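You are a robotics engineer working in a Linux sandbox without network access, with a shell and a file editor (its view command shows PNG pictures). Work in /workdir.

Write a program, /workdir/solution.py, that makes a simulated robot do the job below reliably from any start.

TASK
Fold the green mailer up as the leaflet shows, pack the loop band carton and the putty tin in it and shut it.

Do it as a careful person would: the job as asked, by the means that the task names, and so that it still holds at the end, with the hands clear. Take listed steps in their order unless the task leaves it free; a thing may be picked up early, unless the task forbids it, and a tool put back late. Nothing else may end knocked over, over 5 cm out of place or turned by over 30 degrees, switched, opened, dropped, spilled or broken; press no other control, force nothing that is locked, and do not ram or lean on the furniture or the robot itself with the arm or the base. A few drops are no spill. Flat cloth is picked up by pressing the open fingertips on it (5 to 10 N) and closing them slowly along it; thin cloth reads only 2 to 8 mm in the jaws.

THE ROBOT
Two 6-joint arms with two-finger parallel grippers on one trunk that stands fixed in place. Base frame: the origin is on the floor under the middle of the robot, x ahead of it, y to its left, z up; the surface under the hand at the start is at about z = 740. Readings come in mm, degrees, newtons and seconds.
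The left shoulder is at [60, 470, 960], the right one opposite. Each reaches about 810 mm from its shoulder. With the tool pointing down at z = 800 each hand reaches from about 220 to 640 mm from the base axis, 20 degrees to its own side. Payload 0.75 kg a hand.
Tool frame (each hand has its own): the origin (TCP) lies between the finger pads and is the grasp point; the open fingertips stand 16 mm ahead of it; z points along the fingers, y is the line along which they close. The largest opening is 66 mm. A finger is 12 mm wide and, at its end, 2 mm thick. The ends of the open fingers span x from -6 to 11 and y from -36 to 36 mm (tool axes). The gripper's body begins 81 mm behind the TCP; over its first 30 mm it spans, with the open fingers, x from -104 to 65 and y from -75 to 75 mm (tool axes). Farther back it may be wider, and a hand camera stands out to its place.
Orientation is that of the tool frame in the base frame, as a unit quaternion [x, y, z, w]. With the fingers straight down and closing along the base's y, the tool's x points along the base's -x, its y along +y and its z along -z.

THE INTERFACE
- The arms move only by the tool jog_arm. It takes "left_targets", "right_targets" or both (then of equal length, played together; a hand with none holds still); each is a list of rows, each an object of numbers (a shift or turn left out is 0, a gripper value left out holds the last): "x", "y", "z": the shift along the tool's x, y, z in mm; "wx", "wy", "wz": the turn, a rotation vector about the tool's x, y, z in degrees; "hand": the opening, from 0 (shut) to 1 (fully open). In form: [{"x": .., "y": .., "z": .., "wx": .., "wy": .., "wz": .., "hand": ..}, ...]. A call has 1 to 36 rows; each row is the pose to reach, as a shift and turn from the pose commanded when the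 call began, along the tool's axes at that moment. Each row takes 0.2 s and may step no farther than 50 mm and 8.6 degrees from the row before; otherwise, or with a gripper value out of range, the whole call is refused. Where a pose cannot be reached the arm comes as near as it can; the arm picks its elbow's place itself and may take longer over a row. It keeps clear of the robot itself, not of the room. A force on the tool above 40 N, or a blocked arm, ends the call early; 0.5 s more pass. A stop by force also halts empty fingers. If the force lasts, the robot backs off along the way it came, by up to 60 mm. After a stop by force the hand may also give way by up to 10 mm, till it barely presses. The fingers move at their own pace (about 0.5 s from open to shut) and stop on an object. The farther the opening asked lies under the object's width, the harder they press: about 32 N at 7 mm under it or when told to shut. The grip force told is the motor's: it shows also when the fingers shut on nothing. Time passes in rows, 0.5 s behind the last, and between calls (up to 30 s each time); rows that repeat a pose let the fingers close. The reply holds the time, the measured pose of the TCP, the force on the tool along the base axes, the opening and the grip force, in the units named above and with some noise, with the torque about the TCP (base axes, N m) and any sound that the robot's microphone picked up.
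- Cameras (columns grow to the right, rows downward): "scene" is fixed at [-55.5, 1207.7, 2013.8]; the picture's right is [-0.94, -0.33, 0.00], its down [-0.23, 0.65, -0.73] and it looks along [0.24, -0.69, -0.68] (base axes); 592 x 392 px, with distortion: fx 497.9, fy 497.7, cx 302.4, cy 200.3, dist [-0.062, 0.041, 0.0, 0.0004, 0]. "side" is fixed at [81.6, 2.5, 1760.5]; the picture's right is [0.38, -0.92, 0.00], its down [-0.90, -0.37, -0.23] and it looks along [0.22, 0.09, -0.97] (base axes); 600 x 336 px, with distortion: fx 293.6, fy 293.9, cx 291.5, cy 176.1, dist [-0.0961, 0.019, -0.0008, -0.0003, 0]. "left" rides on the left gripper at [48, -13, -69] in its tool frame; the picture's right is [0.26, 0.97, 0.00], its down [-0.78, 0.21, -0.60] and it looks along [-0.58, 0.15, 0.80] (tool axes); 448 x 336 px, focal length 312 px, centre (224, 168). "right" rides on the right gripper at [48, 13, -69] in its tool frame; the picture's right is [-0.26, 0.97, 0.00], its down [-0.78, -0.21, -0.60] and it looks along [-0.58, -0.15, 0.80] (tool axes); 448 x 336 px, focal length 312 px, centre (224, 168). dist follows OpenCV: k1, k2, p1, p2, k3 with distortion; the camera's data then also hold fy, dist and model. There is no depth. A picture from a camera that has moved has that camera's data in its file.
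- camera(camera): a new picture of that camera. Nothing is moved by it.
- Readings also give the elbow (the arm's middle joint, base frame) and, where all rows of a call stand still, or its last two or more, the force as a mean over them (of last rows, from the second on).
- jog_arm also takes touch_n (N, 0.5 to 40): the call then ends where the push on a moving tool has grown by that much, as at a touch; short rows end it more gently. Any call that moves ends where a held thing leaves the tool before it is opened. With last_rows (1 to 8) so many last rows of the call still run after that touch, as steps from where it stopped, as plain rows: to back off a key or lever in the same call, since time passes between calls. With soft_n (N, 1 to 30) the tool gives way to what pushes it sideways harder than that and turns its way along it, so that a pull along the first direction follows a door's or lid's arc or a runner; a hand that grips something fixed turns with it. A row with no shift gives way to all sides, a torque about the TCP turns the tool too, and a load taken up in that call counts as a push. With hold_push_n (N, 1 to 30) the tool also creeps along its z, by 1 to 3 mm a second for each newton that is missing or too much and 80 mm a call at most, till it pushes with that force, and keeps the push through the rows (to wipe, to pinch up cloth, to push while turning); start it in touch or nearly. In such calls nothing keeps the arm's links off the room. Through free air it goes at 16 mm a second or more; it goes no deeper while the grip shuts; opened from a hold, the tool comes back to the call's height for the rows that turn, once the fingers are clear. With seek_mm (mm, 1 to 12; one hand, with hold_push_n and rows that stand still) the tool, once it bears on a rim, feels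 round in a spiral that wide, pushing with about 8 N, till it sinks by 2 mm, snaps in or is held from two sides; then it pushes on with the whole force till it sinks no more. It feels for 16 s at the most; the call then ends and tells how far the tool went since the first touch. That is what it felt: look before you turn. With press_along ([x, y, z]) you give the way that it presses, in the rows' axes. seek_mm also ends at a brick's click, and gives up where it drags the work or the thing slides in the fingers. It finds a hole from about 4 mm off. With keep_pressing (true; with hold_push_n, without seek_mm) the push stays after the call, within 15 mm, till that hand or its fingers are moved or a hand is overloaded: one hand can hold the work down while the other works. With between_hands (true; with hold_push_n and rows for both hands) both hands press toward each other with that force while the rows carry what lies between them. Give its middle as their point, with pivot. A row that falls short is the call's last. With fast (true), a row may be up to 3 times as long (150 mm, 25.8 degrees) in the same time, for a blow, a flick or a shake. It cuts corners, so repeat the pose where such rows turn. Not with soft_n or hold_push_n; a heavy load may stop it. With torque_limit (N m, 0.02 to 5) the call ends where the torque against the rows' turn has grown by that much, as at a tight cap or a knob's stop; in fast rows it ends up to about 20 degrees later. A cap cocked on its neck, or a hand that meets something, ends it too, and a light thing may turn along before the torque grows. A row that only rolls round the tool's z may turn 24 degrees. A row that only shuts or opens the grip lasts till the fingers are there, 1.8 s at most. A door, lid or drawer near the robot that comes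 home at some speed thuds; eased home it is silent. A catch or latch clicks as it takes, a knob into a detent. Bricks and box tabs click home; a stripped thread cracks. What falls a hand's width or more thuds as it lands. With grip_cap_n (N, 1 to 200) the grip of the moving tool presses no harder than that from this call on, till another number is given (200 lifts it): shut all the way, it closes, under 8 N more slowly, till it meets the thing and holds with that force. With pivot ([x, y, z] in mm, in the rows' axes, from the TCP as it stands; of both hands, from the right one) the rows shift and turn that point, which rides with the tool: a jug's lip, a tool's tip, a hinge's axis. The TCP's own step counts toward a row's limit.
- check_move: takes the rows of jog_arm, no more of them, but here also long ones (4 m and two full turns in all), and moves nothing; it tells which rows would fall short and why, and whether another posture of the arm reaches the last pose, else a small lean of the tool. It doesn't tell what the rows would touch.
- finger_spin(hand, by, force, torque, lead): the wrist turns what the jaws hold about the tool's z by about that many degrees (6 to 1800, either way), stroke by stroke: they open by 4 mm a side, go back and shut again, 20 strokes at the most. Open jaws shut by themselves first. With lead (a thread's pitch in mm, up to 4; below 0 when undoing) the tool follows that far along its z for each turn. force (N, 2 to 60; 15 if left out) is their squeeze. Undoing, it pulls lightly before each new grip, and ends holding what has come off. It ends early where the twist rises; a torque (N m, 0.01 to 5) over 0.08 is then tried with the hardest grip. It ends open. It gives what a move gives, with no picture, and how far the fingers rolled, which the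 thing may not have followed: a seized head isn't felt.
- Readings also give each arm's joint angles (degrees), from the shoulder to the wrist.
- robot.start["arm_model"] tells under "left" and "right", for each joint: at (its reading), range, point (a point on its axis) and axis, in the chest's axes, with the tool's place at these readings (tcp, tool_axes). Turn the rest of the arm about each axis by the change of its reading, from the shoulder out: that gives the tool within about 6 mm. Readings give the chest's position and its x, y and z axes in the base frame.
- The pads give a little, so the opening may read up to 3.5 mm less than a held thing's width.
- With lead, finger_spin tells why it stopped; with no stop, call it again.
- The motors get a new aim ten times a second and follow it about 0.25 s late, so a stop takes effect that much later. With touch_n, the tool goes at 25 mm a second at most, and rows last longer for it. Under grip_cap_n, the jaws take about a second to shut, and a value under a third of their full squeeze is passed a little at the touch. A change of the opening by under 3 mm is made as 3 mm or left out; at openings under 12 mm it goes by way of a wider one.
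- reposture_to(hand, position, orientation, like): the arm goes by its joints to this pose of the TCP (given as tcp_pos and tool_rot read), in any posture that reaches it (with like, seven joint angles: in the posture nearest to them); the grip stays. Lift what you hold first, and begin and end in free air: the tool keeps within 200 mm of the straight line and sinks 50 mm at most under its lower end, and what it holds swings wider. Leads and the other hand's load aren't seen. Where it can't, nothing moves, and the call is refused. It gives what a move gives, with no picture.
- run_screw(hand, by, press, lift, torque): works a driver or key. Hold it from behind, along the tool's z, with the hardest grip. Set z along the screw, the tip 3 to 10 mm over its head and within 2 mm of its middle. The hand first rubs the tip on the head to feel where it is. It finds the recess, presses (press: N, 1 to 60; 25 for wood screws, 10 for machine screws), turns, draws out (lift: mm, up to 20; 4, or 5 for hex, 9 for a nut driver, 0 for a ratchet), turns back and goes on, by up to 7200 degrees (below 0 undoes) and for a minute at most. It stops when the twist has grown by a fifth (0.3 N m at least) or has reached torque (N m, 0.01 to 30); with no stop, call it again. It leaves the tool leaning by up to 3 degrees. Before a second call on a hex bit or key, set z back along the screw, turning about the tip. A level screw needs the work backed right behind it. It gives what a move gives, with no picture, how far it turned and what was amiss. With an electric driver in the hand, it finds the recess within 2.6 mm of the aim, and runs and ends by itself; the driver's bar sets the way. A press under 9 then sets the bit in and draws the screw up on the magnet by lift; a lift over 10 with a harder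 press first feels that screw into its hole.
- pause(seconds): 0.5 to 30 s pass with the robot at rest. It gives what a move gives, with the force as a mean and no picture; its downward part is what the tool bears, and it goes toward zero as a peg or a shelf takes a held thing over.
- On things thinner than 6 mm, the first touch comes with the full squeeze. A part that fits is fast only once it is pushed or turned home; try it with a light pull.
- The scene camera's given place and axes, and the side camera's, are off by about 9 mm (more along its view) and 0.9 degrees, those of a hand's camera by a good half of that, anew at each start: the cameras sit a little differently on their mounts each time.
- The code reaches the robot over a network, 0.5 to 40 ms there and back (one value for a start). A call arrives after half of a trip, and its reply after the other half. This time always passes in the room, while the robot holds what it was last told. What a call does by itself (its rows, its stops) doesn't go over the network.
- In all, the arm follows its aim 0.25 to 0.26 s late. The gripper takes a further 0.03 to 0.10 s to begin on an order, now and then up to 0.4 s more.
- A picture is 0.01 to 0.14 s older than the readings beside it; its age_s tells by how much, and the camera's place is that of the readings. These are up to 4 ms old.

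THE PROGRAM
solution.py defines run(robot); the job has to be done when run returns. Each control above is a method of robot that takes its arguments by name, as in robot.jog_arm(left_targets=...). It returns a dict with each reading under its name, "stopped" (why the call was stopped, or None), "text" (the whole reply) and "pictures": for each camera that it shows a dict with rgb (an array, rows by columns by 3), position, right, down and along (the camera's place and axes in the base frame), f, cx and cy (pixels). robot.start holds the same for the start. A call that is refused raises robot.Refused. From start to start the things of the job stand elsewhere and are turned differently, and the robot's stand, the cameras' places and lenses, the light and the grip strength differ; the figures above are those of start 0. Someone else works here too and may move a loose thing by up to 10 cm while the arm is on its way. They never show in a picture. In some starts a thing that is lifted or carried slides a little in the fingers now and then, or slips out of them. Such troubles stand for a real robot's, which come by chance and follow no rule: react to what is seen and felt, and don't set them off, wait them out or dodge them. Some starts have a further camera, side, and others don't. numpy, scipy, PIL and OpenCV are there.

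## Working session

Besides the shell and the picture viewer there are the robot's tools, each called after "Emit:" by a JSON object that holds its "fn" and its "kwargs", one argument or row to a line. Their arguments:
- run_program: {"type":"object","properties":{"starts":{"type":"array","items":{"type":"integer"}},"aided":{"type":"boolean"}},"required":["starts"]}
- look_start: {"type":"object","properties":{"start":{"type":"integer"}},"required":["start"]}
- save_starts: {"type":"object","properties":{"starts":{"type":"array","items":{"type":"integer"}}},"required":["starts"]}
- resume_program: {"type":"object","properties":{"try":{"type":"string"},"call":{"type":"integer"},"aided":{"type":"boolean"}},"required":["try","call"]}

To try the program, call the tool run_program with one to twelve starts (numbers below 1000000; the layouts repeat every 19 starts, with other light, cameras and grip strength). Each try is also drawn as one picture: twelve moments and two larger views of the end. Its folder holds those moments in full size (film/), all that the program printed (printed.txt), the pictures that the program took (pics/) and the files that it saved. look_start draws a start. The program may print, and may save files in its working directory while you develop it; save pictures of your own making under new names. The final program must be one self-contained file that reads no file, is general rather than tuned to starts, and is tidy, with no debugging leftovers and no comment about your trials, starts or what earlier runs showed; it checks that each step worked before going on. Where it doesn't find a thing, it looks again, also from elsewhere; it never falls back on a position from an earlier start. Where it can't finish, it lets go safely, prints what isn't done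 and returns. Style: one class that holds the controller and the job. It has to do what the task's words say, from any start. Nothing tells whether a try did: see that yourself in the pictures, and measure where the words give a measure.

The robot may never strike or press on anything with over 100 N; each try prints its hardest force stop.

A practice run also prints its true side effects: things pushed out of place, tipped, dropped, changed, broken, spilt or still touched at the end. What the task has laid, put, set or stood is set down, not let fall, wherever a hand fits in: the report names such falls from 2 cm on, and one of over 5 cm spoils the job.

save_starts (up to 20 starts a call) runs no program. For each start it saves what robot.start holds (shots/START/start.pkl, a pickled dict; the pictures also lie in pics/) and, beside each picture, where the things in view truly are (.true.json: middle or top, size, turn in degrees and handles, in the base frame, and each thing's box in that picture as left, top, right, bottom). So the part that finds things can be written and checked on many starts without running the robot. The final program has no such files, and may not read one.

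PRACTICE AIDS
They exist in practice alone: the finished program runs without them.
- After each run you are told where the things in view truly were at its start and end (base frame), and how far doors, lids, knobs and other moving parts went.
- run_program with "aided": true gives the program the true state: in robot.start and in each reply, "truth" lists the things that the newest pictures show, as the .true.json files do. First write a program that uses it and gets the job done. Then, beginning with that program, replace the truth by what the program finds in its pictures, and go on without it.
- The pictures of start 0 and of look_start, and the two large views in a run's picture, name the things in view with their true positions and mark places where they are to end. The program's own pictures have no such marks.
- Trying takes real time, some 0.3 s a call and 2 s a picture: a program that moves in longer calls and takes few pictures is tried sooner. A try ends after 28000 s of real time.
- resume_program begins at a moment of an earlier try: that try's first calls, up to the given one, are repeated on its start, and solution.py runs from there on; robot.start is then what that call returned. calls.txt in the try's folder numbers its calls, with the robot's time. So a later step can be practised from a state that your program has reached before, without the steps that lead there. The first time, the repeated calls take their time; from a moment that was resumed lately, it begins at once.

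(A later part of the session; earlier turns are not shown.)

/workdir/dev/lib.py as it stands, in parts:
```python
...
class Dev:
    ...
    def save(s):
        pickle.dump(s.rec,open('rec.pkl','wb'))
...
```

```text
truly, parts that move: green mailer left outer wall turns from 90 (shut) to 0 (open) degrees: 0 at the start, -0.1 to 90.4 on the way, 89.6 at the end; green mailer left wall top turns from 90 (shut) to 0 (open) degrees: 0 at the start, 0 to 93.9 on the way, 88.7 at the end; green mailer left inner wall turns from 90 (shut) to 0 (open) degrees: 0 at the start, -0.1 to 110.1 on the way, 90.7 at the end; green mailer left front ear turns from 90 (shut) to 0 (open) degrees: -0 at the start, -64.7 to 142.3 on the way, 89.5 at the end; green mailer right back ear turns from 90 (shut) to 0 (open) degrees: 0 at the start, -64.5 to 146.5 on the way, 89.6 at the end; green mailer left back ear turns from 90 (shut) to 0 (open) degrees: 0 at the start, -64.5 to 142.8 on the way, 89.6 at the end; green mailer right lid wing turns from 90 (shut) to 0 (open) degrees: 0 at the start, 0 to 93.9 on the way, 88.9 at the end; green mailer right outer wall turns from 90 (shut) to 0 (open) degrees: 0 at the start, -0.1 to 90.4 on the way, 89.6 at the end
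The mailer is folded, packed and shut.

start 120: the program ran to its end; ended at 778 s after 343 calls; force stops 0; side effects: none; picture: runs/070_start120/film.png
truly, at the start (base frame, mm): green mailer middle [314.0, 20.0, 741.0], turned -114.0 degrees; loop band carton middle [304.0, 412.0, 749.0], turned 12.0 degrees; green mailer inside top [317.0, 18.0, 743.0], turned -114.0 degrees; putty tin middle [384.0, -284.0, 749.0], turned -138.0 degrees; green mailer left inner wall middle [395.0, 201.0, 741.0], turned to 0.0 degrees (shut 90.0, open 0.0); green mailer right outer wall middle [260.0, -99.0, 741.0], turned to 0.0 degrees (shut 90.0, open 0.0); green mailer left wall top middle [381.0, 170.0, 741.0], turned to 0.0 degrees (shut 90.0, open 0.0); green mailer right wall top middle [246.0, -131.0, 741.0], turned to 0.0 degrees (shut 90.0, open 0.0); green mailer right back ear middle [347.0, -130.0, 741.0], turned to 0.0 degrees (shut 90.0, open 0.0); green mailer right inner wall middle [232.0, -162.0, 741.0], turned to 0.0 degrees (shut 90.0, open 0.0); green mailer left outer wall middle [367.0, 138.0, 741.0], turned to 0.0 degrees (shut 90.0, open 0.0); green mailer right front ear middle [180.0, -54.0, 741.0], turned to -0.0 degrees (shut 90.0, open 0.0); green mailer left front ear middle [280.0, 169.0, 741.0], turned to -0.0 degrees (shut 90.0, open 0.0); green mailer back wall middle [399.0, -19.0, 741.0], turned to -0.0 degrees (shut 90.0, open 0.0); green mailer front wall middle [229.0, 58.0, 741.0], turned to 0.0 degrees (shut 90.0, open 0.0); green mailer left back ear middle [447.0, 94.0, 741.0], turned to 0.0 degrees (shut 90.0, open 0.0)
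truly, at the end (base frame, mm): green mailer middle [405.0, -7.0, 741.0], turned -90.0 degrees; loop band carton middle [407.0, 30.0, 752.0], turned 0.0 degrees; green mailer inside top [409.0, -7.0, 743.0], turned -90.0 degrees; putty tin middle [397.0, -43.0, 752.0], turned -109.0 degrees; thumb nut middle [400.0, 475.0, 747.0], turned -180.0 degrees; thumb nut middle [460.0, 475.0, 747.0], turned -180.0 degrees; thumb nut middle [400.0, 535.0, 747.0], turned -180.0 degrees; thumb nut middle [460.0, 535.0, 747.0], turned -180.0 degrees; cover rail middle [430.0, 604.0, 744.0], turned 0.0 degrees; green mailer right wall top middle [405.0, -103.0, 804.0], turned to 91.3 degrees (shut 90.0, open 0.0); cover rail middle [430.0, 660.0, 744.0], turned 0.0 degrees; green mailer right front ear middle [371.0, -103.0, 772.0], turned to 89.5 degrees (shut 90.0, open 0.0); green mailer right outer wall middle [405.0, -106.0, 773.0], turned to 89.6 degrees (shut 90.0, open 0.0); green mailer left wall top middle [404.0, 88.0, 805.0], turned to 89.4 degrees (shut 90.0, open 0.0); green mailer right inner wall middle [405.0, -99.0, 773.0], turned to 88.2 degrees (shut 90.0, open 0.0); green mailer right lid wing middle [406.0, -95.0, 779.0], turned to 88.9 degrees (shut 90.0, open 0.0)
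truly, parts that move: green mailer left inner wall turns from 90 (shut) to 0 (open) degrees: 0 at the start, 0 to 111.7 on the way, 90 at the end; green mailer right outer wall turns from 90 (shut) to 0 (open) degrees: 0 at the start, -0.1 to 90.4 on the way, 89.6 at the end; green mailer left wall top turns from 90 (shut) to 0 (open) degrees: 0 at the start, 0 to 95.3 on the way, 89.4 at the end; green mailer right wall top turns from 90 (shut) to 0 (open) degrees: 0 at the start, 0 to 97.5 on the way, 91.3 at the end; green mailer right back ear turns from 90 (shut) to 0 (open) degrees: 0 at the start, -62 to 143.8 on the way, 89.6 at the end; green mailer right inner wall turns from 90 (shut) to 0 (open) degrees: 0 at the start, 0 to 110.9 on the way, 88.2 at the end; green mailer left outer wall turns from 90 (shut) to 0 (open) degrees: 0 at the start, 0 to 90.4 on the way, 89.6 at the end; green mailer right front ear turns from 90 (shut) to 0 (open) degrees: -0 at the start, -69.6 to 140.4 on the way, 89.5 at the end
The mailer is folded, packed and shut.

start 121: the program ran to its end; ended at 856 s after 394 calls; force stops 0; side effects: none; picture: runs/070_start121/film.png
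truly, at the start (base frame, mm): green mailer middle [256.0, 30.0, 741.0], turned -66.0 degrees; loop band carton middle [318.0, 348.0, 749.0], turned 154.0 degrees; green mailer inside top [260.0, 31.0, 743.0], turned -66.0 degrees; putty tin middle [349.0, -255.0, 749.0], turned 149.0 degrees; thumb nut middle [400.0, 425.0, 747.0], turned 180.0 degrees; green mailer right wall top middle [324.0, -121.0, 741.0], turned to 0.0 degrees (shut 90.0, open 0.0); green mailer left lid wing middle [380.0, 207.0, 741.0], turned to 0.0 degrees (shut 90.0, open 0.0); green mailer right outer wall middle [310.0, -89.0, 741.0], turned to 0.0 degrees (shut 90.0, open 0.0); thumb nut middle [460.0, 425.0, 747.0], turned 180.0 degrees; green mailer right inner wall middle [338.0, -152.0, 741.0], turned to 0.0 degrees (shut 90.0, open 0.0); green mailer right back ear middle [390.0, -44.0, 741.0], turned to 0.0 degrees (shut 90.0, open 0.0); green mailer right front ear middle [223.0, -120.0, 741.0], turned to -0.0 degrees (shut 90.0, open 0.0); thumb nut middle [400.0, 485.0, 747.0], turned 180.0 degrees; thumb nut middle [460.0, 485.0, 747.0], turned 180.0 degrees; green mailer tuck flap middle [504.0, 142.0, 741.0], turned to -0.0 degrees (shut 90.0, open 0.0); green mailer left back ear middle [289.0, 179.0, 741.0], turned to 0.0 degrees (shut 90.0, open 0.0)
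truly, at the end (base frame, mm): green mailer middle [396.0, -4.0, 741.0], turned -92.0 degrees; loop band carton middle [398.0, 34.0, 752.0], turned 0.0 degrees; green mailer inside top [400.0, -4.0, 743.0], turned -92.0 degrees; putty tin middle [383.0, -38.0, 752.0], turned 117.0 degrees; thumb nut middle [400.0, 425.0, 747.0], turned 180.0 degrees; thumb nut middle [400.0, 485.0, 747.0], turned 180.0 degrees; thumb nut middle [460.0, 425.0, 747.0], turned 180.0 degrees; thumb nut middle [460.0, 485.0, 747.0], turned 180.0 degrees; cover rail middle [430.0, 554.0, 744.0], turned 0.0 degrees; cover rail middle [430.0, 610.0, 744.0], turned 0.0 degrees; green mailer right wall top middle [393.0, -100.0, 804.0], turned to 90.6 degrees (shut 90.0, open 0.0); green mailer left wall top middle [399.0, 91.0, 805.0], turned to 89.0 degrees (shut 90.0, open 0.0); green mailer right outer wall middle [393.0, -103.0, 773.0], turned to 89.6 degrees (shut 90.0, open 0.0); green mailer right front ear middle [359.0, -98.0, 772.0], turned to 89.5 degrees (shut 90.0, open 0.0); green mailer left outer wall middle [399.0, 94.0, 773.0], turned to 89.6 degrees (shut 90.0, open 0.0); green mailer right inner wall middle [393.0, -96.0, 773.0], turned to 88.8 degrees (shut 90.0, open 0.0)
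truly, parts that move: green mailer right wall top turns from 90 (shut) to 0 (open) degrees: 0 at the start, 0 to 97.9 on the way, 90.6 at the end; green mailer left lid wing turns from 90 (shut) to 0 (open) degrees: 0 at the start, -28.3 to 94.4 on the way, 89 at the end; green mailer right outer wall turns from 90 (shut) to 0 (open) degrees: 0 at the start, -0.1 to 90.4 on the way, 89.6 at the end; green mailer right inner wall turns from 90 (shut) to 0 (open) degrees: 0 at the start, 0 to 110.8 on the way, 88.8 at the end; green mailer right back ear turns from 90 (shut) to 0 (open) degrees: 0 at the start, -58.5 to 146 on the way, 89.6 at the end; green mailer right front ear turns from 90 (shut) to 0 (open) degrees: -0 at the start, -59.9 to 141.5 on the way, 89.5 at the end; green mailer tuck flap turns from 90 (shut) to 0 (open) degrees: -0 at the start, -0 to 117.8 on the way, 88.4 at the end; green mailer left back ear turns from 90 (shut) to 0 (open) degrees: 0 at the start, -58.5 to 145.3 on the way, 89.6 at the end
The mailer is folded, packed and shut.

start 122: the program ran to its end; ended at 873 s after 421 calls; force stops 0; side effects: none; picture: runs/070_start122/film.png
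truly, at the start (base frame, mm): green mailer middle [326.0, 32.0, 741.0], turned -64.0 degrees; loop band carton middle [442.0, 305.0, 749.0], turned 152.0 degrees; green mailer inside top [330.0, 34.0, 743.0], turned -64.0 degrees; putty tin middle [386.0, -280.0, 749.0], turned 50.0 degrees; green mailer right front ear middle [298.0, -118.0, 741.0], turned to -0.0 degrees (shut 90.0, open 0.0); green mailer right wall top middle [399.0, -116.0, 741.0], turned to 0.0 degrees (shut 90.0, open 0.0); green mailer right outer wall middle [383.0, -84.0, 741.0], turned to 0.0 degrees (shut 90.0, open 0.0); green mailer right inner wall middle [414.0, -147.0, 741.0], turned to 0.0 degrees (shut 90.0, open 0.0); green mailer left lid wing middle [445.0, 213.0, 741.0], turned to 0.0 degrees (shut 90.0, open 0.0); green mailer front wall middle [243.0, -8.0, 741.0], turned to 0.0 degrees (shut 90.0, open 0.0); green mailer left back ear middle [355.0, 183.0, 741.0], turned to 0.0 degrees (shut 90.0, open 0.0); green mailer right back ear middle [463.0, -37.0, 741.0], turned to 0.0 degrees (shut 90.0, open 0.0); thumb nut middle [450.0, 425.0, 747.0], turned -180.0 degrees; green mailer left wall top middle [254.0, 181.0, 741.0], turned to 0.0 degrees (shut 90.0, open 0.0); green mailer lid middle [492.0, 113.0, 741.0], turned to -0.0 degrees (shut 90.0, open 0.0); green mailer left inner wall middle [239.0, 212.0, 741.0], turned to 0.0 degrees (shut 90.0, open 0.0)
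truly, at the end (base frame, mm): green mailer middle [404.0, -7.0, 741.0], turned -90.0 degrees; loop band carton middle [406.0, 30.0, 752.0], turned 0.0 degrees; green mailer inside top [408.0, -7.0, 743.0], turned -90.0 degrees; putty tin middle [395.0, -41.0, 752.0], turned 108.0 degrees; thumb nut middle [450.0, 425.0, 747.0], turned -180.0 degrees; thumb nut middle [450.0, 485.0, 747.0], turned -180.0 degrees; thumb nut middle [510.0, 425.0, 747.0], turned -180.0 degrees; thumb nut middle [510.0, 485.0, 747.0], turned -180.0 degrees; cover rail middle [480.0, 554.0, 744.0], turned 0.0 degrees; cover rail middle [480.0, 610.0, 744.0], turned 0.0 degrees; green mailer right wall top middle [403.0, -102.0, 805.0], turned to 89.6 degrees (shut 90.0, open 0.0); green mailer left wall top middle [404.0, 88.0, 805.0], turned to 90.4 degrees (shut 90.0, open 0.0); green mailer right outer wall middle [403.0, -105.0, 773.0], turned to 89.6 degrees (shut 90.0, open 0.0); green mailer right front ear middle [369.0, -102.0, 772.0], turned to 89.5 degrees (shut 90.0, open 0.0); green mailer right inner wall middle [403.0, -98.0, 774.0], turned to 89.8 degrees (shut 90.0, open 0.0); green mailer right lid wing middle [404.0, -94.0, 779.0], turned to 89.0 degrees (shut 90.0, open 0.0)
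truly, parts that move: green mailer right front ear turns from 90 (shut) to 0 (open) degrees: -0 at the start, -71.9 to 141.9 on the way, 89.5 at the end; green mailer right wall top turns from 90 (shut) to 0 (open) degrees: 0 at the start, 0 to 98.2 on the way, 89.6 at the end; green mailer right outer wall turns from 90 (shut) to 0 (open) degrees: 0 at the start, -0.1 to 90.4 on the way, 89.6 at the end; green mailer right inner wall turns from 90 (shut) to 0 (open) degrees: 0 at the start, -0.5 to 111.2 on the way, 89.8 at the end; green mailer left lid wing turns from 90 (shut) to 0 (open) degrees: 0 at the start, -28.8 to 93.3 on the way, 89 at the end; green mailer front wall turns from 90 (shut) to 0 (open) degrees: 0 at the start, 0 to 159.1 on the way, 89.3 at the end; green mailer left back ear turns from 90 (shut) to 0 (open) degrees: 0 at the start, -63.2 to 142.8 on the way, 89.6 at the end; green mailer right back ear turns from 90 (shut) to 0 (open) degrees: 0 at the start, -63.2 to 145.7 on the way, 89.6 at the end
The mailer is folded, packed and shut.

start 123: the program ran to its end; ended at 841 s after 389 calls; force stops 0; side effects: none; picture: runs/070_start123/film.png
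truly, at the start (base frame, mm): green mailer middle [272.0, -114.0, 741.0], turned -96.0 degrees; loop band carton middle [332.0, 306.0, 749.0], turned -82.0 degrees; green mailer inside top [276.0, -114.0, 743.0], turned -96.0 degrees; putty tin middle [398.0, -368.0, 749.0], turned -52.0 degrees; green mailer right lid wing middle [445.0, -243.0, 741.0], turned to 0.0 degrees (shut 90.0, open 0.0); green mailer left inner wall middle [293.0, 84.0, 741.0], turned to 0.0 degrees (shut 90.0, open 0.0); green mailer right back ear middle [351.0, -245.0, 741.0], turned to 0.0 degrees (shut 90.0, open 0.0); green mailer left wall top middle [289.0, 50.0, 741.0], turned to 0.0 degrees (shut 90.0, open 0.0); green mailer left outer wall middle [286.0, 16.0, 741.0], turned to 0.0 degrees (shut 90.0, open 0.0); green mailer left back ear middle [376.0, -1.0, 741.0], turned to 0.0 degrees (shut 90.0, open 0.0); green mailer lid middle [456.0, -133.0, 741.0], turned to -0.0 degrees (shut 90.0, open 0.0); green mailer tuck flap middle [543.0, -142.0, 741.0], turned to -0.0 degrees (shut 90.0, open 0.0); green mailer left front ear middle [194.0, 17.0, 741.0], turned to -0.0 degrees (shut 90.0, open 0.0); green mailer back wall middle [365.0, -123.0, 741.0], turned to -0.0 degrees (shut 90.0, open 0.0); green mailer left lid wing middle [468.0, -23.0, 741.0], turned to 0.0 degrees (shut 90.0, open 0.0); green mailer right wall top middle [255.0, -278.0, 741.0], turned to 0.0 degrees (shut 90.0, open 0.0)
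truly, at the end (base frame, mm): green mailer middle [411.0, -7.0, 741.0], turned -94.0 degrees; loop band carton middle [418.0, 30.0, 752.0], turned 178.0 degrees; green mailer inside top [415.0, -7.0, 743.0], turned -94.0 degrees; putty tin middle [400.0, -41.0, 752.0], turned 4.0 degrees; thumb nut middle [400.0, 385.0, 747.0], turned 180.0 degrees; thumb nut middle [400.0, 325.0, 747.0], turned 180.0 degrees; cover rail middle [431.0, 451.0, 744.0], turned 0.0 degrees; thumb nut middle [460.0, 385.0, 747.0], turned 180.0 degrees; thumb nut middle [460.0, 325.0, 747.0], turned 180.0 degrees; cover rail middle [430.0, 510.0, 744.0], turned 0.0 degrees; green mailer right wall top middle [405.0, -102.0, 805.0], turned to 90.3 degrees (shut 90.0, open 0.0); green mailer left wall top middle [417.0, 88.0, 805.0], turned to 90.2 degrees (shut 90.0, open 0.0); green mailer right outer wall middle [405.0, -105.0, 773.0], turned to 89.6 degrees (shut 90.0, open 0.0); green mailer right inner wall middle [405.0, -98.0, 773.0], turned to 89.1 degrees (shut 90.0, open 0.0); green mailer right lid wing middle [406.0, -94.0, 779.0], turned to 88.9 degrees (shut 90.0, open 0.0); green mailer right back ear middle [439.0, -104.0, 771.0], turned to 89.6 degrees (shut 90.0, open 0.0)
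truly, parts that move: green mailer right lid wing turns from 90 (shut) to 0 (open) degrees: 0 at the start, 0 to 93.8 on the way, 88.9 at the end; green mailer left inner wall turns from 90 (shut) to 0 (open) degrees: 0 at the start, 0 to 110.4 on the way, 89.1 at the end; green mailer right back ear turns from 90 (shut) to 0 (open) degrees: 0 at the start, -59.4 to 148.1 on the way, 89.6 at the end; green mailer left wall top turns from 90 (shut) to 0 (open) degrees: 0 at the start, 0 to 98.4 on the way, 90.2 at the end; green mailer left outer wall turns from 90 (shut) to 0 (open) degrees: 0 at the start, 0 to 90.4 on the way, 89.6 at the end; green mailer left back ear turns from 90 (shut) to 0 (open) degrees: 0 at the start, -59.4 to 141 on the way, 89.6 at the end; green mailer lid turns from 90 (shut) to 0 (open) degrees: -0 at the start, -1.2 to 91.5 on the way, 91.5 at the end; green mailer tuck flap turns from 90 (shut) to 0 (open) degrees: -0 at the start, -0.2 to 117.6 on the way, 88.1 at the end
The mailer is folded, packed and shut.

start 124: the program ran to its end; ended at 771 s after 351 calls; force stops 0; side effects: none; picture: runs/070_start124/film.png
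truly, at the start (base frame, mm): green mailer middle [308.0, -12.0, 741.0], turned -76.0 degrees; loop band carton middle [435.0, 308.0, 749.0], turned 94.0 degrees; green mailer inside top [312.0, -12.0, 743.0], turned -76.0 degrees; putty tin middle [603.0, -268.0, 749.0], turned 78.0 degrees; green mailer right inner wall middle [356.0, -206.0, 741.0], turned to 0.0 degrees (shut 90.0, open 0.0); green mailer right wall top middle [347.0, -173.0, 741.0], turned to 0.0 degrees (shut 90.0, open 0.0); green mailer right outer wall middle [339.0, -139.0, 741.0], turned to 0.0 degrees (shut 90.0, open 0.0); green mailer right back ear middle [426.0, -109.0, 741.0], turned to 0.0 degrees (shut 90.0, open 0.0); green mailer right front ear middle [248.0, -153.0, 741.0], turned to -0.0 degrees (shut 90.0, open 0.0); green mailer left wall top middle [269.0, 148.0, 741.0], turned to 0.0 degrees (shut 90.0, open 0.0); green mailer left outer wall middle [277.0, 114.0, 741.0], turned to 0.0 degrees (shut 90.0, open 0.0); green mailer left back ear middle [368.0, 128.0, 741.0], turned to 0.0 degrees (shut 90.0, open 0.0); green mailer left inner wall middle [261.0, 181.0, 741.0], turned to 0.0 degrees (shut 90.0, open 0.0); green mailer right lid wing middle [514.0, -76.0, 741.0], turned to 0.0 degrees (shut 90.0, open 0.0); green mailer left front ear middle [190.0, 85.0, 741.0], turned to -0.0 degrees (shut 90.0, open 0.0); green mailer left lid wing middle [462.0, 139.0, 741.0], turned to 0.0 degrees (shut 90.0, open 0.0)
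truly, at the end (base frame, mm): green mailer middle [406.0, -5.0, 741.0], turned -91.0 degrees; loop band carton middle [409.0, 30.0, 752.0], turned -2.0 degrees; green mailer inside top [410.0, -5.0, 743.0], turned -91.0 degrees; putty tin middle [396.0, -40.0, 752.0], turned 106.0 degrees; thumb nut middle [450.0, 425.0, 747.0], turned 180.0 degrees; thumb nut middle [450.0, 485.0, 747.0], turned 180.0 degrees; thumb nut middle [510.0, 425.0, 747.0], turned 180.0 degrees; thumb nut middle [510.0, 485.0, 747.0], turned 180.0 degrees; cover rail middle [480.0, 554.0, 744.0], turned 0.0 degrees; cover rail middle [480.0, 610.0, 744.0], turned 0.0 degrees; green mailer right wall top middle [404.0, -100.0, 805.0], turned to 90.3 degrees (shut 90.0, open 0.0); green mailer left wall top middle [408.0, 90.0, 805.0], turned to 89.6 degrees (shut 90.0, open 0.0); green mailer right front ear middle [370.0, -100.0, 772.0], turned to 89.5 degrees (shut 90.0, open 0.0); green mailer right outer wall middle [404.0, -104.0, 773.0], turned to 89.6 degrees (shut 90.0, open 0.0); green mailer right inner wall middle [404.0, -97.0, 773.0], turned to 89.1 degrees (shut 90.0, open 0.0); green mailer right lid wing middle [405.0, -93.0, 779.0], turned to 89.0 degrees (shut 90.0, open 0.0)
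truly, parts that move: green mailer right inner wall turns from 90 (shut) to 0 (open) degrees: 0 at the start, 0 to 110.5 on the way, 89.1 at the end; green mailer right wall top turns from 90 (shut) to 0 (open) degrees: 0 at the start, 0 to 96.8 on the way, 90.3 at the end; green mailer right outer wall turns from 90 (shut) to 0 (open) degrees: 0 at the start, -0.1 to 90.4 on the way, 89.6 at the end; green mailer right back ear turns from 90 (shut) to 0 (open) degrees: 0 at the start, -64.6 to 147.3 on the way, 89.6 at the end; green mailer right front ear turns from 90 (shut) to 0 (open) degrees: -0 at the start, -67.1 to 139.9 on the way, 89.5 at the end; green mailer left wall top turns from 90 (shut) to 0 (open) degrees: 0 at the start, 0 to 98.3 on the way, 89.6 at the end; green mailer left outer wall turns from 90 (shut) to 0 (open) degrees: 0 at the start, -0.1 to 90.4 on the way, 89.6 at the end; green mailer left back ear turns from 90 (shut) to 0 (open) degrees: 0 at the start, -64.6 to 143.4 on the way, 89.6 at the end
The mailer is folded, packed and shut.

start 125: the program ran to its end; ended at 814 s after 372 calls; force stops 0; side effects: none; picture: runs/070_start125/film.png
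truly, at the start (base frame, mm): green mailer middle [296.0, -4.0, 741.0], turned -88.0 degrees; loop band carton middle [330.0, 305.0, 749.0], turned 8.0 degrees; green mailer inside top [300.0, -4.0, 743.0], turned -88.0 degrees; putty tin middle [463.0, -272.0, 749.0], turned -71.0 degrees; green mailer left outer wall middle [290.0, 126.0, 741.0], turned to 0.0 degrees (shut 90.0, open 0.0); green mailer left back ear middle [382.0, 122.0, 741.0], turned to 0.0 degrees (shut 90.0, open 0.0); green mailer left wall top middle [289.0, 161.0, 741.0], turned to 0.0 degrees (shut 90.0, open 0.0); green mailer left inner wall middle [287.0, 195.0, 741.0], turned to 0.0 degrees (shut 90.0, open 0.0); green mailer right outer wall middle [301.0, -134.0, 741.0], turned to 0.0 degrees (shut 90.0, open 0.0); green mailer right wall top middle [303.0, -168.0, 741.0], turned to 0.0 degrees (shut 90.0, open 0.0); green mailer back wall middle [389.0, 0.0, 741.0], turned to -0.0 degrees (shut 90.0, open 0.0); green mailer right inner wall middle [304.0, -203.0, 741.0], turned to 0.0 degrees (shut 90.0, open 0.0); green mailer left front ear middle [199.0, 115.0, 741.0], turned to -0.0 degrees (shut 90.0, open 0.0); green mailer right back ear middle [393.0, -122.0, 741.0], turned to 0.0 degrees (shut 90.0, open 0.0); green mailer left lid wing middle [476.0, 114.0, 741.0], turned to 0.0 degrees (shut 90.0, open 0.0); green mailer right front ear middle [210.0, -130.0, 741.0], turned to -0.0 degrees (shut 90.0, open 0.0)
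truly, at the end (base frame, mm): green mailer middle [408.0, -7.0, 741.0], turned -92.0 degrees; loop band carton middle [417.0, 28.0, 752.0], turned 180.0 degrees; green mailer inside top [412.0, -7.0, 743.0], turned -92.0 degrees; putty tin middle [397.0, -42.0, 752.0], turned -44.0 degrees; thumb nut middle [400.0, 375.0, 747.0], turned 180.0 degrees; thumb nut middle [400.0, 435.0, 747.0], turned 180.0 degrees; thumb nut middle [460.0, 375.0, 747.0], turned 180.0 degrees; thumb nut middle [460.0, 435.0, 747.0], turned 180.0 degrees; cover rail middle [430.0, 504.0, 744.0], turned 0.0 degrees; cover rail middle [430.0, 560.0, 744.0], turned 0.0 degrees; green mailer right wall top middle [405.0, -102.0, 804.0], turned to 91.5 degrees (shut 90.0, open 0.0); green mailer right outer wall middle [405.0, -105.0, 773.0], turned to 89.6 degrees (shut 90.0, open 0.0); green mailer left wall top middle [410.0, 88.0, 805.0], turned to 89.6 degrees (shut 90.0, open 0.0); green mailer right front ear middle [371.0, -101.0, 772.0], turned to 89.5 degrees (shut 90.0, open 0.0); green mailer right inner wall middle [405.0, -99.0, 773.0], turned to 89.0 degrees (shut 90.0, open 0.0); green mailer right lid wing middle [405.0, -95.0, 779.0], turned to 87.9 degrees (shut 90.0, open 0.0)
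truly, parts that move: green mailer left outer wall turns from 90 (shut) to 0 (open) degrees: 0 at the start, 0 to 90.4 on the way, 89.6 at the end; green mailer left back ear turns from 90 (shut) to 0 (open) degrees: 0 at the start, -60.3 to 142.6 on the way, 89.6 at the end; green mailer left wall top turns from 90 (shut) to 0 (open) degrees: 0 at the start, 0 to 92.9 on the way, 89.6 at the end; green mailer left inner wall turns from 90 (shut) to 0 (open) degrees: 0 at the start, 0 to 108.7 on the way, 89.7 at the end; green mailer right outer wall turns from 90 (shut) to 0 (open) degrees: 0 at the start, -0.1 to 90.4 on the way, 89.6 at the end; green mailer right wall top turns from 90 (shut) to 0 (open) degrees: 0 at the start, 0 to 98.1 on the way, 91.5 at the end; green mailer back wall turns from 90 (shut) to 0 (open) degrees: -0 at the start, -0 to 156.6 on the way, 91.1 at the end; green mailer right inner wall turns from 90 (shut) to 0 (open) degrees: 0 at the start, 0 to 110.4 on the way, 89 at the end
The mailer is folded, packed and shut.
```

```bash
cd /workdir; ls runs/070_start114 runs/070_start114/film; ls runs/070_start114/pics | tail -8
```

```text
runs/070_start114:
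calls.txt
film
film.png
pics
printed.txt
solution.py

runs/070_start114/film:
00_0s.png
01_34s.png
02_56s.png
03_95s.png
04_139s.png
05_178s.png
06_259s.png
07_338s.png
08_471s.png
09_646s.png
10_724s.png
11_821s.png
391_right.json
391_right.png
404_left.json
404_left.png
424_left.json
424_left.png
425_right.json
425_right.png
```

View /workdir/runs/070_start114/film.png

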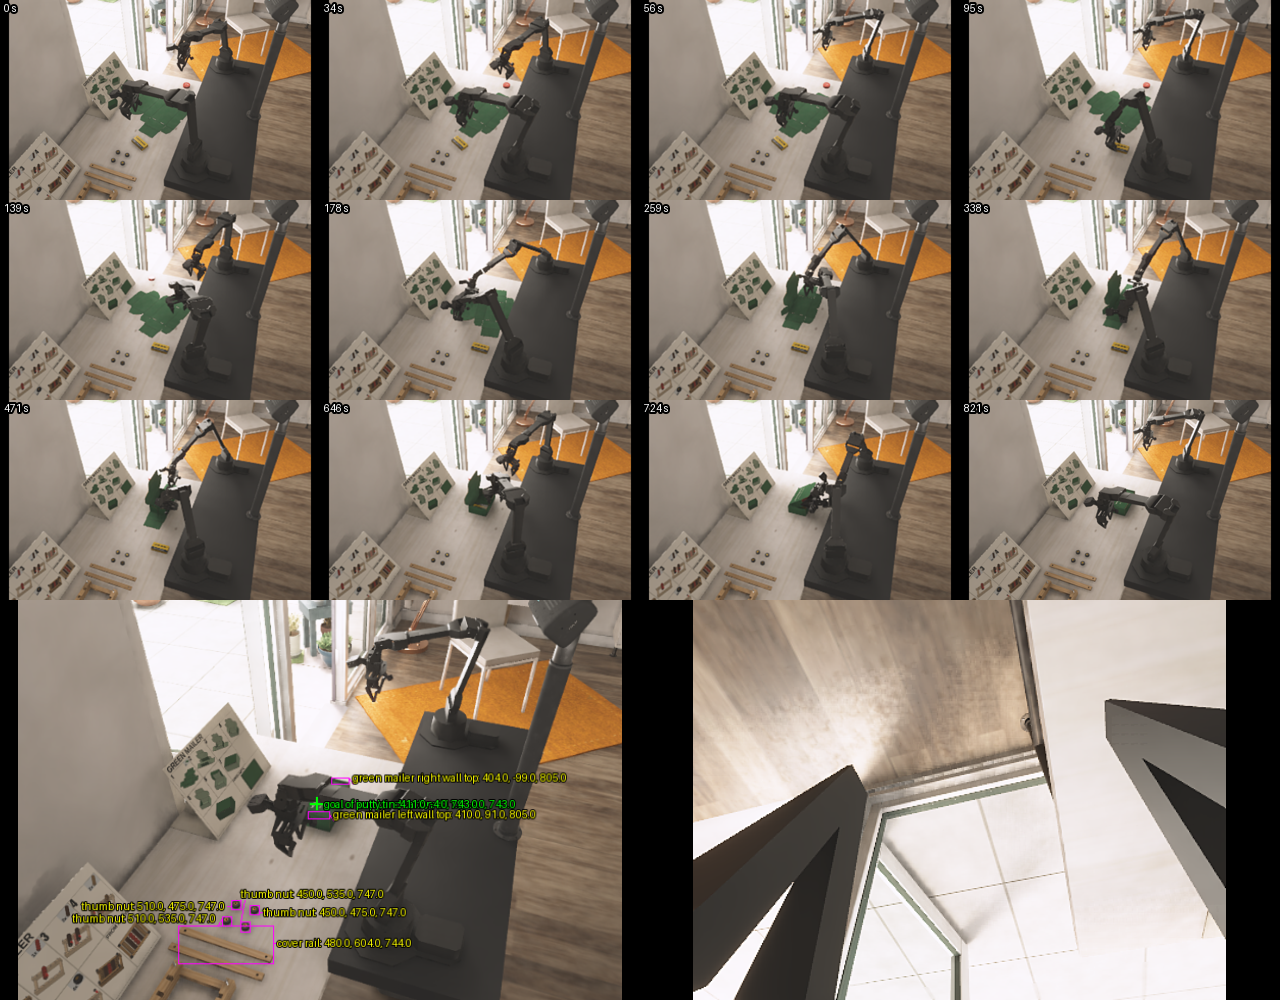

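```bash
cd /workdir; cat > dev/ends.py <<'E'
import sys,glob,re
from PIL import Image,ImageDraw
runs=sorted(glob.glob(f'/workdir/runs/{int(sys.argv[1]):03d}_start*'),key=lambda r:int(r.split('start')[1]))
W,H=336,252
M=Image.new('RGB',(W*6,H*((len(runs)+2)//3)))
for k,r in enumerate(runs):
    for j,h in enumerate(('left','right')):
        f=sorted(glob.glob(r+f'/pics/*_{h}.png'))[-1]
        im=Image.open(f).convert('RGB').resize((W,H),Image.LANCZOS); ImageDraw.Draw(im).text((3,3),r.split('_')[1]+' '+h,fill=(255,0,0))
        M.paste(im,(((k%3)*2+j)*W,(k//3)*H))
M.save('/workdir/dev/a.png')
E
python3 dev/ends.py 70
```

```text
(no output)
```

View /workdir/dev/a.png

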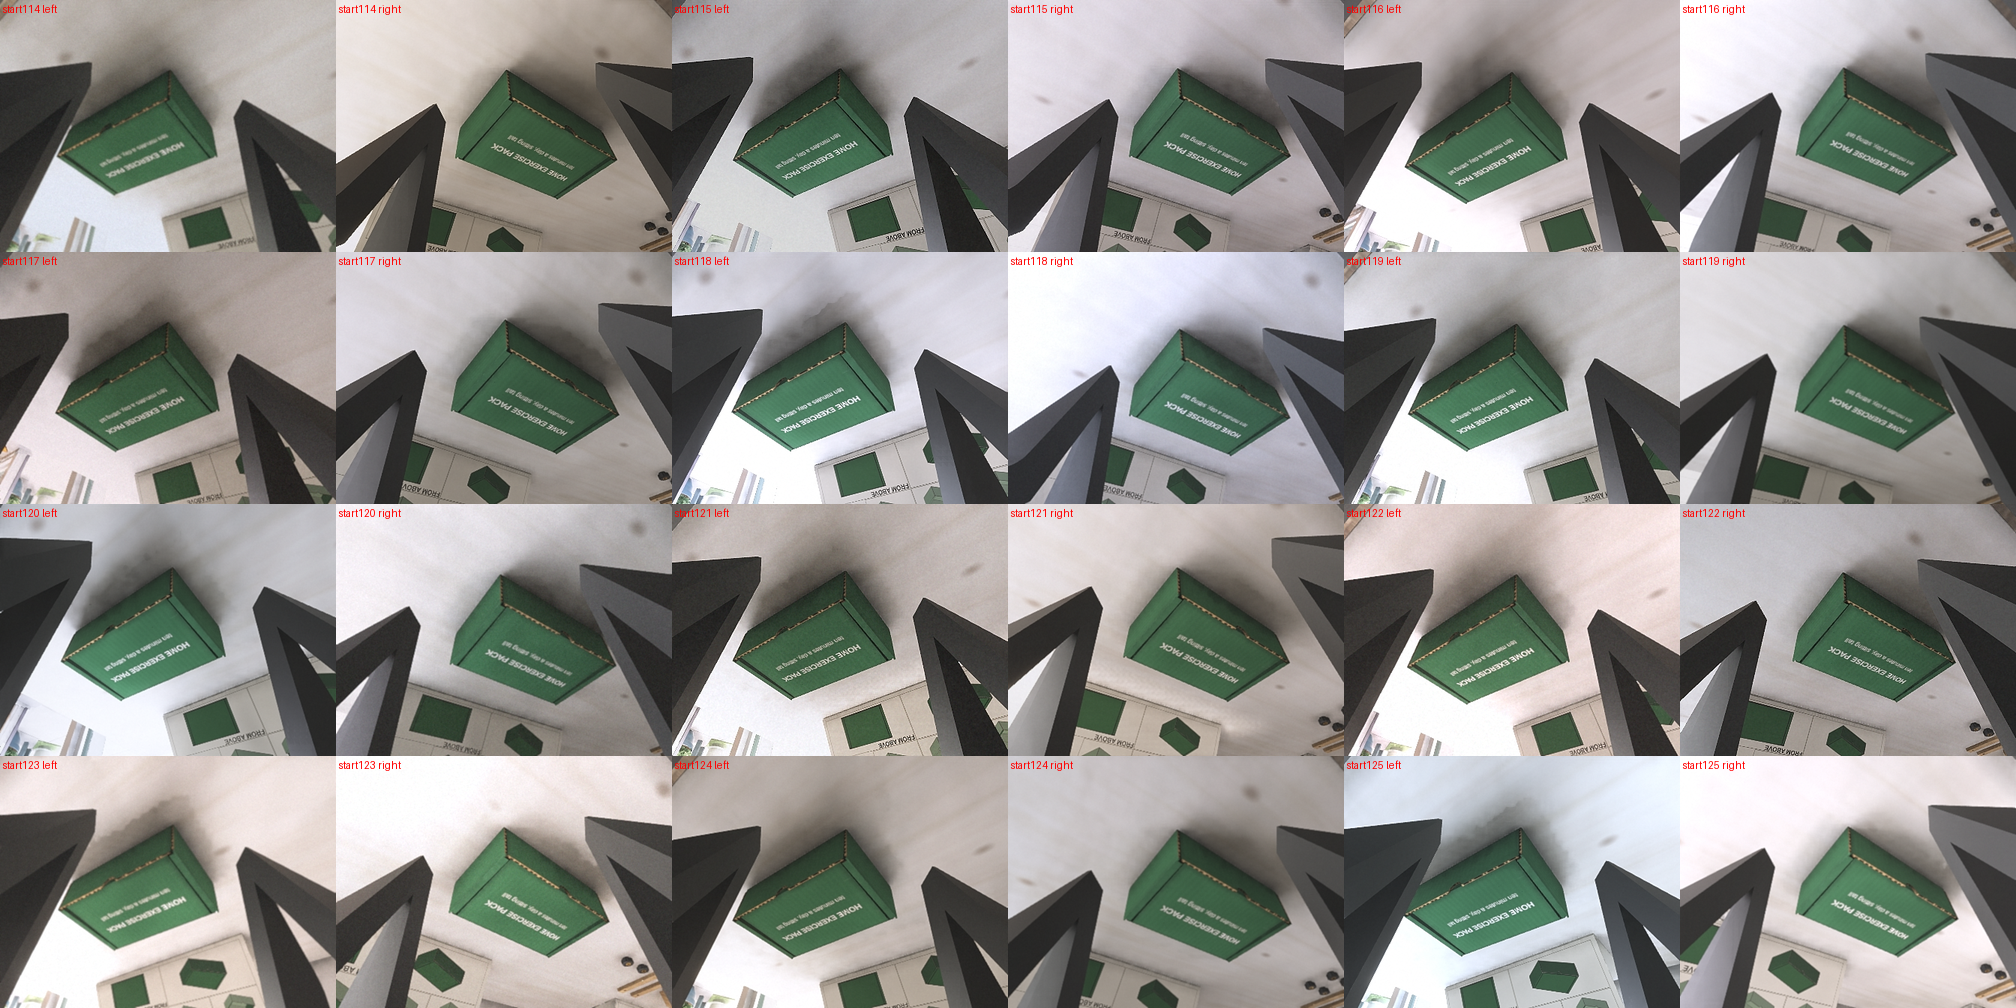

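```bash
cd /workdir; head -c 1500 runs/070_start122/calls.txt; echo; echo ...; for r in runs/070_start*; do echo $r $(grep -ci "left the tool" $r/calls.txt) $(grep -ci "thud" $r/calls.txt) $(grep -c reposture $r/calls.txt) $(grep -c camera $r/calls.txt) $(grep -c pause $r/calls.txt); done; cmp solution.py dev/final_070.py && echo unchanged
```

```text
1 0.8 s reposture_to
2 1.5 s reposture_to
3 4.6 s jog_arm
4 4.6 s camera
5 4.6 s camera
6 7.9 s jog_arm
7 7.9 s camera
8 11.0 s jog_arm
9 11.0 s camera
10 12.9 s jog_arm
11 12.9 s camera
12 16.1 s jog_arm
13 16.1 s camera
14 18.0 s jog_arm
15 18.0 s camera
16 21.2 s jog_arm
17 21.2 s camera
18 24.3 s jog_arm
19 24.3 s camera
20 26.2 s jog_arm
21 26.2 s camera
22 29.4 s jog_arm
23 33.8 s jog_arm
24 33.8 s camera
25 36.9 s jog_arm
26 36.9 s camera
27 39.1 s jog_arm
28 39.1 s camera
29 42.2 s jog_arm
30 42.2 s camera
31 44.1 s jog_arm
32 44.1 s camera
33 47.3 s jog_arm
34 47.3 s camera
35 50.4 s jog_arm
36 50.4 s camera
37 52.4 s jog_arm
38 52.4 s camera
39 55.5 s jog_arm
40 59.4 s jog_arm
41 59.4 s camera
42 61.5 s jog_arm
43 61.5 s camera
44 63.5 s jog_arm
45 63.5 s camera
46 65.7 s jog_arm
47 65.8 s camera
48 67.0 s jog_arm
49 68.7 s jog_arm
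50 70.4 s jog_arm
51 73.0 s jog_arm
52 73.7 s reposture_to
53 74.4 s jog_arm
54 75.7 s jog_arm
55 77.0 s jog_arm
56 78.3 s jog_arm
57 80.2 s jog_arm
58 80.2 s camera
59 82.5 s jog_arm
60 82.5 s camera
61 84.4 s jog_arm
62 84.4 s camera
63 86.6 s jog_arm
64 86.6 s camera
65 87.8 s jog_arm
66 89.6 s jog_arm
67 91.3 s jog_arm
68 93.2 s jog_arm
69 95.1 s jog_arm
70 95.1 s camera
71 97.1 s jog_arm
72 98.6 s jog_arm
73 100.3 s jog_arm
74 101.6 s jog_arm
75 103.5 s jog_arm
76 103.5 s camera
77 105.7 s jog_arm
78 105.7 s camera
79 108.9 s jog_arm
80 108.9 s camera
81 110.8 s jog_arm
82 110.8 s camera
83 117.0 s jog_arm
84 117.0 s camera
85 118.0 
...
runs/070_start114 0 0 4 66 9
runs/070_start115 0 0 2 59 9
runs/070_start116 0 0 3 71 9
runs/070_start117 0 0 4 67 9
runs/070_start118 0 0 2 63 9
runs/070_start119 0 0 2 67 9
runs/070_start120 0 0 2 60 9
runs/070_start121 0 0 2 66 9
runs/070_start122 0 0 6 74 9
runs/070_start123 0 0 4 70 9
runs/070_start124 0 0 4 64 9
runs/070_start125 0 0 2 66 9
unchanged
```

Emit:
{"fn": "run_program", "kwargs": {
  "starts": [126,127,128,129,130,131,132,205,224,235,254,273]
}}

```text
start 126: the program ran to its end; ended at 847 s after 390 calls; force stops 0; side effects: none; picture: runs/071_start126/film.png
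truly, at the start (base frame, mm): green mailer middle [305.0, -42.0, 741.0], turned -105.0 degrees; loop band carton middle [244.0, 296.0, 749.0], turned -20.0 degrees; green mailer inside top [309.0, -43.0, 743.0], turned -105.0 degrees; putty tin middle [368.0, -322.0, 749.0], turned -139.0 degrees; green mailer left outer wall middle [339.0, 83.0, 741.0], turned to 0.0 degrees (shut 90.0, open 0.0); green mailer left wall top middle [348.0, 117.0, 741.0], turned to 0.0 degrees (shut 90.0, open 0.0); green mailer left inner wall middle [357.0, 150.0, 741.0], turned to 0.0 degrees (shut 90.0, open 0.0); green mailer left back ear middle [426.0, 52.0, 741.0], turned to 0.0 degrees (shut 90.0, open 0.0); green mailer left front ear middle [249.0, 100.0, 741.0], turned to -0.0 degrees (shut 90.0, open 0.0); green mailer front wall middle [216.0, -18.0, 741.0], turned to 0.0 degrees (shut 90.0, open 0.0); green mailer back wall middle [395.0, -66.0, 741.0], turned to -0.0 degrees (shut 90.0, open 0.0); green mailer left lid wing middle [513.0, 16.0, 741.0], turned to 0.0 degrees (shut 90.0, open 0.0); green mailer right outer wall middle [271.0, -168.0, 741.0], turned to 0.0 degrees (shut 90.0, open 0.0); green mailer right front ear middle [185.0, -136.0, 741.0], turned to -0.0 degrees (shut 90.0, open 0.0); green mailer right wall top middle [262.0, -201.0, 741.0], turned to 0.0 degrees (shut 90.0, open 0.0); green mailer right inner wall middle [253.0, -234.0, 741.0], turned to 0.0 degrees (shut 90.0, open 0.0)
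truly, at the end (base frame, mm): green mailer middle [413.0, -4.0, 741.0], turned -92.0 degrees; loop band carton middle [423.0, 31.0, 752.0], turned 179.0 degrees; green mailer inside top [417.0, -5.0, 743.0], turned -92.0 degrees; putty tin middle [399.0, -39.0, 752.0], turned -142.0 degrees; thumb nut middle [400.0, 425.0, 747.0], turned 180.0 degrees; thumb nut middle [400.0, 485.0, 747.0], turned 180.0 degrees; thumb nut middle [460.0, 425.0, 747.0], turned 180.0 degrees; thumb nut middle [460.0, 485.0, 747.0], turned 180.0 degrees; cover rail middle [430.0, 554.0, 744.0], turned 0.0 degrees; cover rail middle [430.0, 610.0, 744.0], turned 0.0 degrees; green mailer right wall top middle [409.0, -100.0, 805.0], turned to 88.9 degrees (shut 90.0, open 0.0); green mailer left wall top middle [416.0, 91.0, 805.0], turned to 88.9 degrees (shut 90.0, open 0.0); green mailer right outer wall middle [409.0, -103.0, 773.0], turned to 89.6 degrees (shut 90.0, open 0.0); green mailer right front ear middle [375.0, -98.0, 772.0], turned to 89.5 degrees (shut 90.0, open 0.0); green mailer right inner wall middle [409.0, -96.0, 774.0], turned to 91.5 degrees (shut 90.0, open 0.0); green mailer right lid wing middle [410.0, -92.0, 779.0], turned to 87.9 degrees (shut 90.0, open 0.0)
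truly, parts that move: green mailer left outer wall turns from 90 (shut) to 0 (open) degrees: 0 at the start, -0.3 to 90.4 on the way, 89.6 at the end; green mailer left wall top turns from 90 (shut) to 0 (open) degrees: 0 at the start, 0 to 98.3 on the way, 88.9 at the end; green mailer left inner wall turns from 90 (shut) to 0 (open) degrees: 0 at the start, 0 to 111.3 on the way, 90.5 at the end; green mailer left back ear turns from 90 (shut) to 0 (open) degrees: 0 at the start, -64.8 to 145.5 on the way, 89.6 at the end; green mailer left front ear turns from 90 (shut) to 0 (open) degrees: -0 at the start, -65.4 to 143.1 on the way, 89.5 at the end; green mailer front wall turns from 90 (shut) to 0 (open) degrees: 0 at the start, 0 to 157 on the way, 89.3 at the end; green mailer back wall turns from 90 (shut) to 0 (open) degrees: -0 at the start, -0 to 158 on the way, 90.7 at the end; green mailer left lid wing turns from 90 (shut) to 0 (open) degrees: 0 at the start, -28.8 to 93 on the way, 89 at the end
The mailer is folded, packed and shut.

start 127: the program ran to its end; ended at 787 s after 361 calls; force stops 0; side effects: none; picture: runs/071_start127/film.png
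truly, at the start (base frame, mm): green mailer middle [306.0, 11.0, 741.0], turned -74.0 degrees; loop band carton middle [221.0, 338.0, 749.0], turned -33.0 degrees; green mailer inside top [310.0, 13.0, 743.0], turned -74.0 degrees; putty tin middle [533.0, -242.0, 749.0], turned -162.0 degrees; green mailer right outer wall middle [342.0, -113.0, 741.0], turned to 0.0 degrees (shut 90.0, open 0.0); green mailer right wall top middle [352.0, -147.0, 741.0], turned to 0.0 degrees (shut 90.0, open 0.0); green mailer right inner wall middle [362.0, -180.0, 741.0], turned to 0.0 degrees (shut 90.0, open 0.0); green mailer right front ear middle [252.0, -132.0, 741.0], turned to -0.0 degrees (shut 90.0, open 0.0); green mailer right back ear middle [428.0, -80.0, 741.0], turned to 0.0 degrees (shut 90.0, open 0.0); green mailer front wall middle [217.0, -15.0, 741.0], turned to 0.0 degrees (shut 90.0, open 0.0); green mailer back wall middle [395.0, 37.0, 741.0], turned to -0.0 degrees (shut 90.0, open 0.0); green mailer left outer wall middle [269.0, 136.0, 741.0], turned to 0.0 degrees (shut 90.0, open 0.0); green mailer right lid wing middle [515.0, -43.0, 741.0], turned to 0.0 degrees (shut 90.0, open 0.0); green mailer left wall top middle [260.0, 170.0, 741.0], turned to 0.0 degrees (shut 90.0, open 0.0); green mailer left front ear middle [184.0, 103.0, 741.0], turned to -0.0 degrees (shut 90.0, open 0.0); green mailer left inner wall middle [250.0, 203.0, 741.0], turned to 0.0 degrees (shut 90.0, open 0.0)
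truly, at the end (base frame, mm): green mailer middle [406.0, -3.0, 741.0], turned -91.0 degrees; loop band carton middle [415.0, 36.0, 752.0], turned -179.0 degrees; green mailer inside top [410.0, -3.0, 743.0], turned -91.0 degrees; putty tin middle [395.0, -37.0, 752.0], turned -134.0 degrees; thumb nut middle [400.0, 475.0, 747.0], turned -180.0 degrees; thumb nut middle [460.0, 475.0, 747.0], turned -180.0 degrees; thumb nut middle [400.0, 535.0, 747.0], turned -180.0 degrees; thumb nut middle [460.0, 535.0, 747.0], turned -180.0 degrees; cover rail middle [430.0, 604.0, 744.0], turned 0.0 degrees; green mailer right wall top middle [405.0, -98.0, 804.0], turned to 90.6 degrees (shut 90.0, open 0.0); cover rail middle [430.0, 660.0, 744.0], turned 0.0 degrees; green mailer left wall top middle [407.0, 93.0, 805.0], turned to 89.8 degrees (shut 90.0, open 0.0); green mailer right front ear middle [371.0, -97.0, 772.0], turned to 89.5 degrees (shut 90.0, open 0.0); green mailer right outer wall middle [405.0, -101.0, 773.0], turned to 89.6 degrees (shut 90.0, open 0.0); green mailer right inner wall middle [405.0, -94.0, 773.0], turned to 88.9 degrees (shut 90.0, open 0.0); green mailer right lid wing middle [406.0, -90.0, 779.0], turned to 88.9 degrees (shut 90.0, open 0.0)
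truly, parts that move: green mailer right outer wall turns from 90 (shut) to 0 (open) degrees: 0 at the start, -0.1 to 90.4 on the way, 89.6 at the end; green mailer right wall top turns from 90 (shut) to 0 (open) degrees: 0 at the start, 0 to 98.3 on the way, 90.6 at the end; green mailer right inner wall turns from 90 (shut) to 0 (open) degrees: 0 at the start, 0 to 111 on the way, 88.9 at the end; green mailer right front ear turns from 90 (shut) to 0 (open) degrees: -0 at the start, -68.4 to 141.4 on the way, 89.5 at the end; green mailer right back ear turns from 90 (shut) to 0 (open) degrees: 0 at the start, -64.7 to 148.1 on the way, 89.5 at the end; green mailer front wall turns from 90 (shut) to 0 (open) degrees: 0 at the start, 0 to 157.9 on the way, 89.3 at the end; green mailer back wall turns from 90 (shut) to 0 (open) degrees: -0 at the start, -0 to 158 on the way, 90.7 at the end; green mailer left outer wall turns from 90 (shut) to 0 (open) degrees: 0 at the start, 0 to 90.4 on the way, 89.6 at the end
The mailer is folded, packed and shut.

start 128: the program ran to its end; ended at 798 s after 360 calls; force stops 0; side effects: none; picture: runs/071_start128/film.png
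truly, at the start (base frame, mm): green mailer middle [281.0, 88.0, 741.0], turned -109.0 degrees; loop band carton middle [303.0, 402.0, 749.0], turned -133.0 degrees; green mailer inside top [285.0, 87.0, 743.0], turned -109.0 degrees; putty tin middle [317.0, -344.0, 749.0], turned 56.0 degrees; green mailer right wall top middle [228.0, -67.0, 741.0], turned to 0.0 degrees (shut 90.0, open 0.0); green mailer right back ear middle [328.0, -57.0, 741.0], turned to 0.0 degrees (shut 90.0, open 0.0); green mailer right inner wall middle [216.0, -100.0, 741.0], turned to 0.0 degrees (shut 90.0, open 0.0); green mailer right outer wall middle [239.0, -35.0, 741.0], turned to 0.0 degrees (shut 90.0, open 0.0); green mailer left inner wall middle [347.0, 277.0, 741.0], turned to 0.0 degrees (shut 90.0, open 0.0); green mailer left wall top middle [335.0, 244.0, 741.0], turned to 0.0 degrees (shut 90.0, open 0.0); green mailer left outer wall middle [324.0, 211.0, 741.0], turned to 0.0 degrees (shut 90.0, open 0.0); green mailer left front ear middle [235.0, 234.0, 741.0], turned to -0.0 degrees (shut 90.0, open 0.0); green mailer right lid wing middle [421.0, -77.0, 741.0], turned to 0.0 degrees (shut 90.0, open 0.0); green mailer left back ear middle [408.0, 174.0, 741.0], turned to 0.0 degrees (shut 90.0, open 0.0); green mailer back wall middle [370.0, 58.0, 741.0], turned to -0.0 degrees (shut 90.0, open 0.0); green mailer lid middle [456.0, 28.0, 741.0], turned to -0.0 degrees (shut 90.0, open 0.0)
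truly, at the end (base frame, mm): green mailer middle [419.0, -9.0, 741.0], turned -94.0 degrees; loop band carton middle [431.0, 27.0, 752.0], turned 177.0 degrees; green mailer inside top [423.0, -9.0, 743.0], turned -94.0 degrees; putty tin middle [410.0, -44.0, 752.0], turned 81.0 degrees; thumb nut middle [400.0, 475.0, 747.0], turned 180.0 degrees; thumb nut middle [460.0, 475.0, 747.0], turned 180.0 degrees; thumb nut middle [400.0, 535.0, 747.0], turned 180.0 degrees; thumb nut middle [460.0, 535.0, 747.0], turned 180.0 degrees; cover rail middle [430.0, 604.0, 744.0], turned 0.0 degrees; green mailer right wall top middle [413.0, -104.0, 805.0], turned to 90.1 degrees (shut 90.0, open 0.0); cover rail middle [430.0, 660.0, 744.0], turned 0.0 degrees; green mailer right outer wall middle [413.0, -107.0, 773.0], turned to 89.6 degrees (shut 90.0, open 0.0); green mailer left wall top middle [426.0, 86.0, 805.0], turned to 89.7 degrees (shut 90.0, open 0.0); green mailer right inner wall middle [413.0, -100.0, 773.0], turned to 89.3 degrees (shut 90.0, open 0.0); green mailer right lid wing middle [414.0, -96.0, 779.0], turned to 89.0 degrees (shut 90.0, open 0.0); green mailer right back ear middle [446.0, -106.0, 771.0], turned to 89.6 degrees (shut 90.0, open 0.0)
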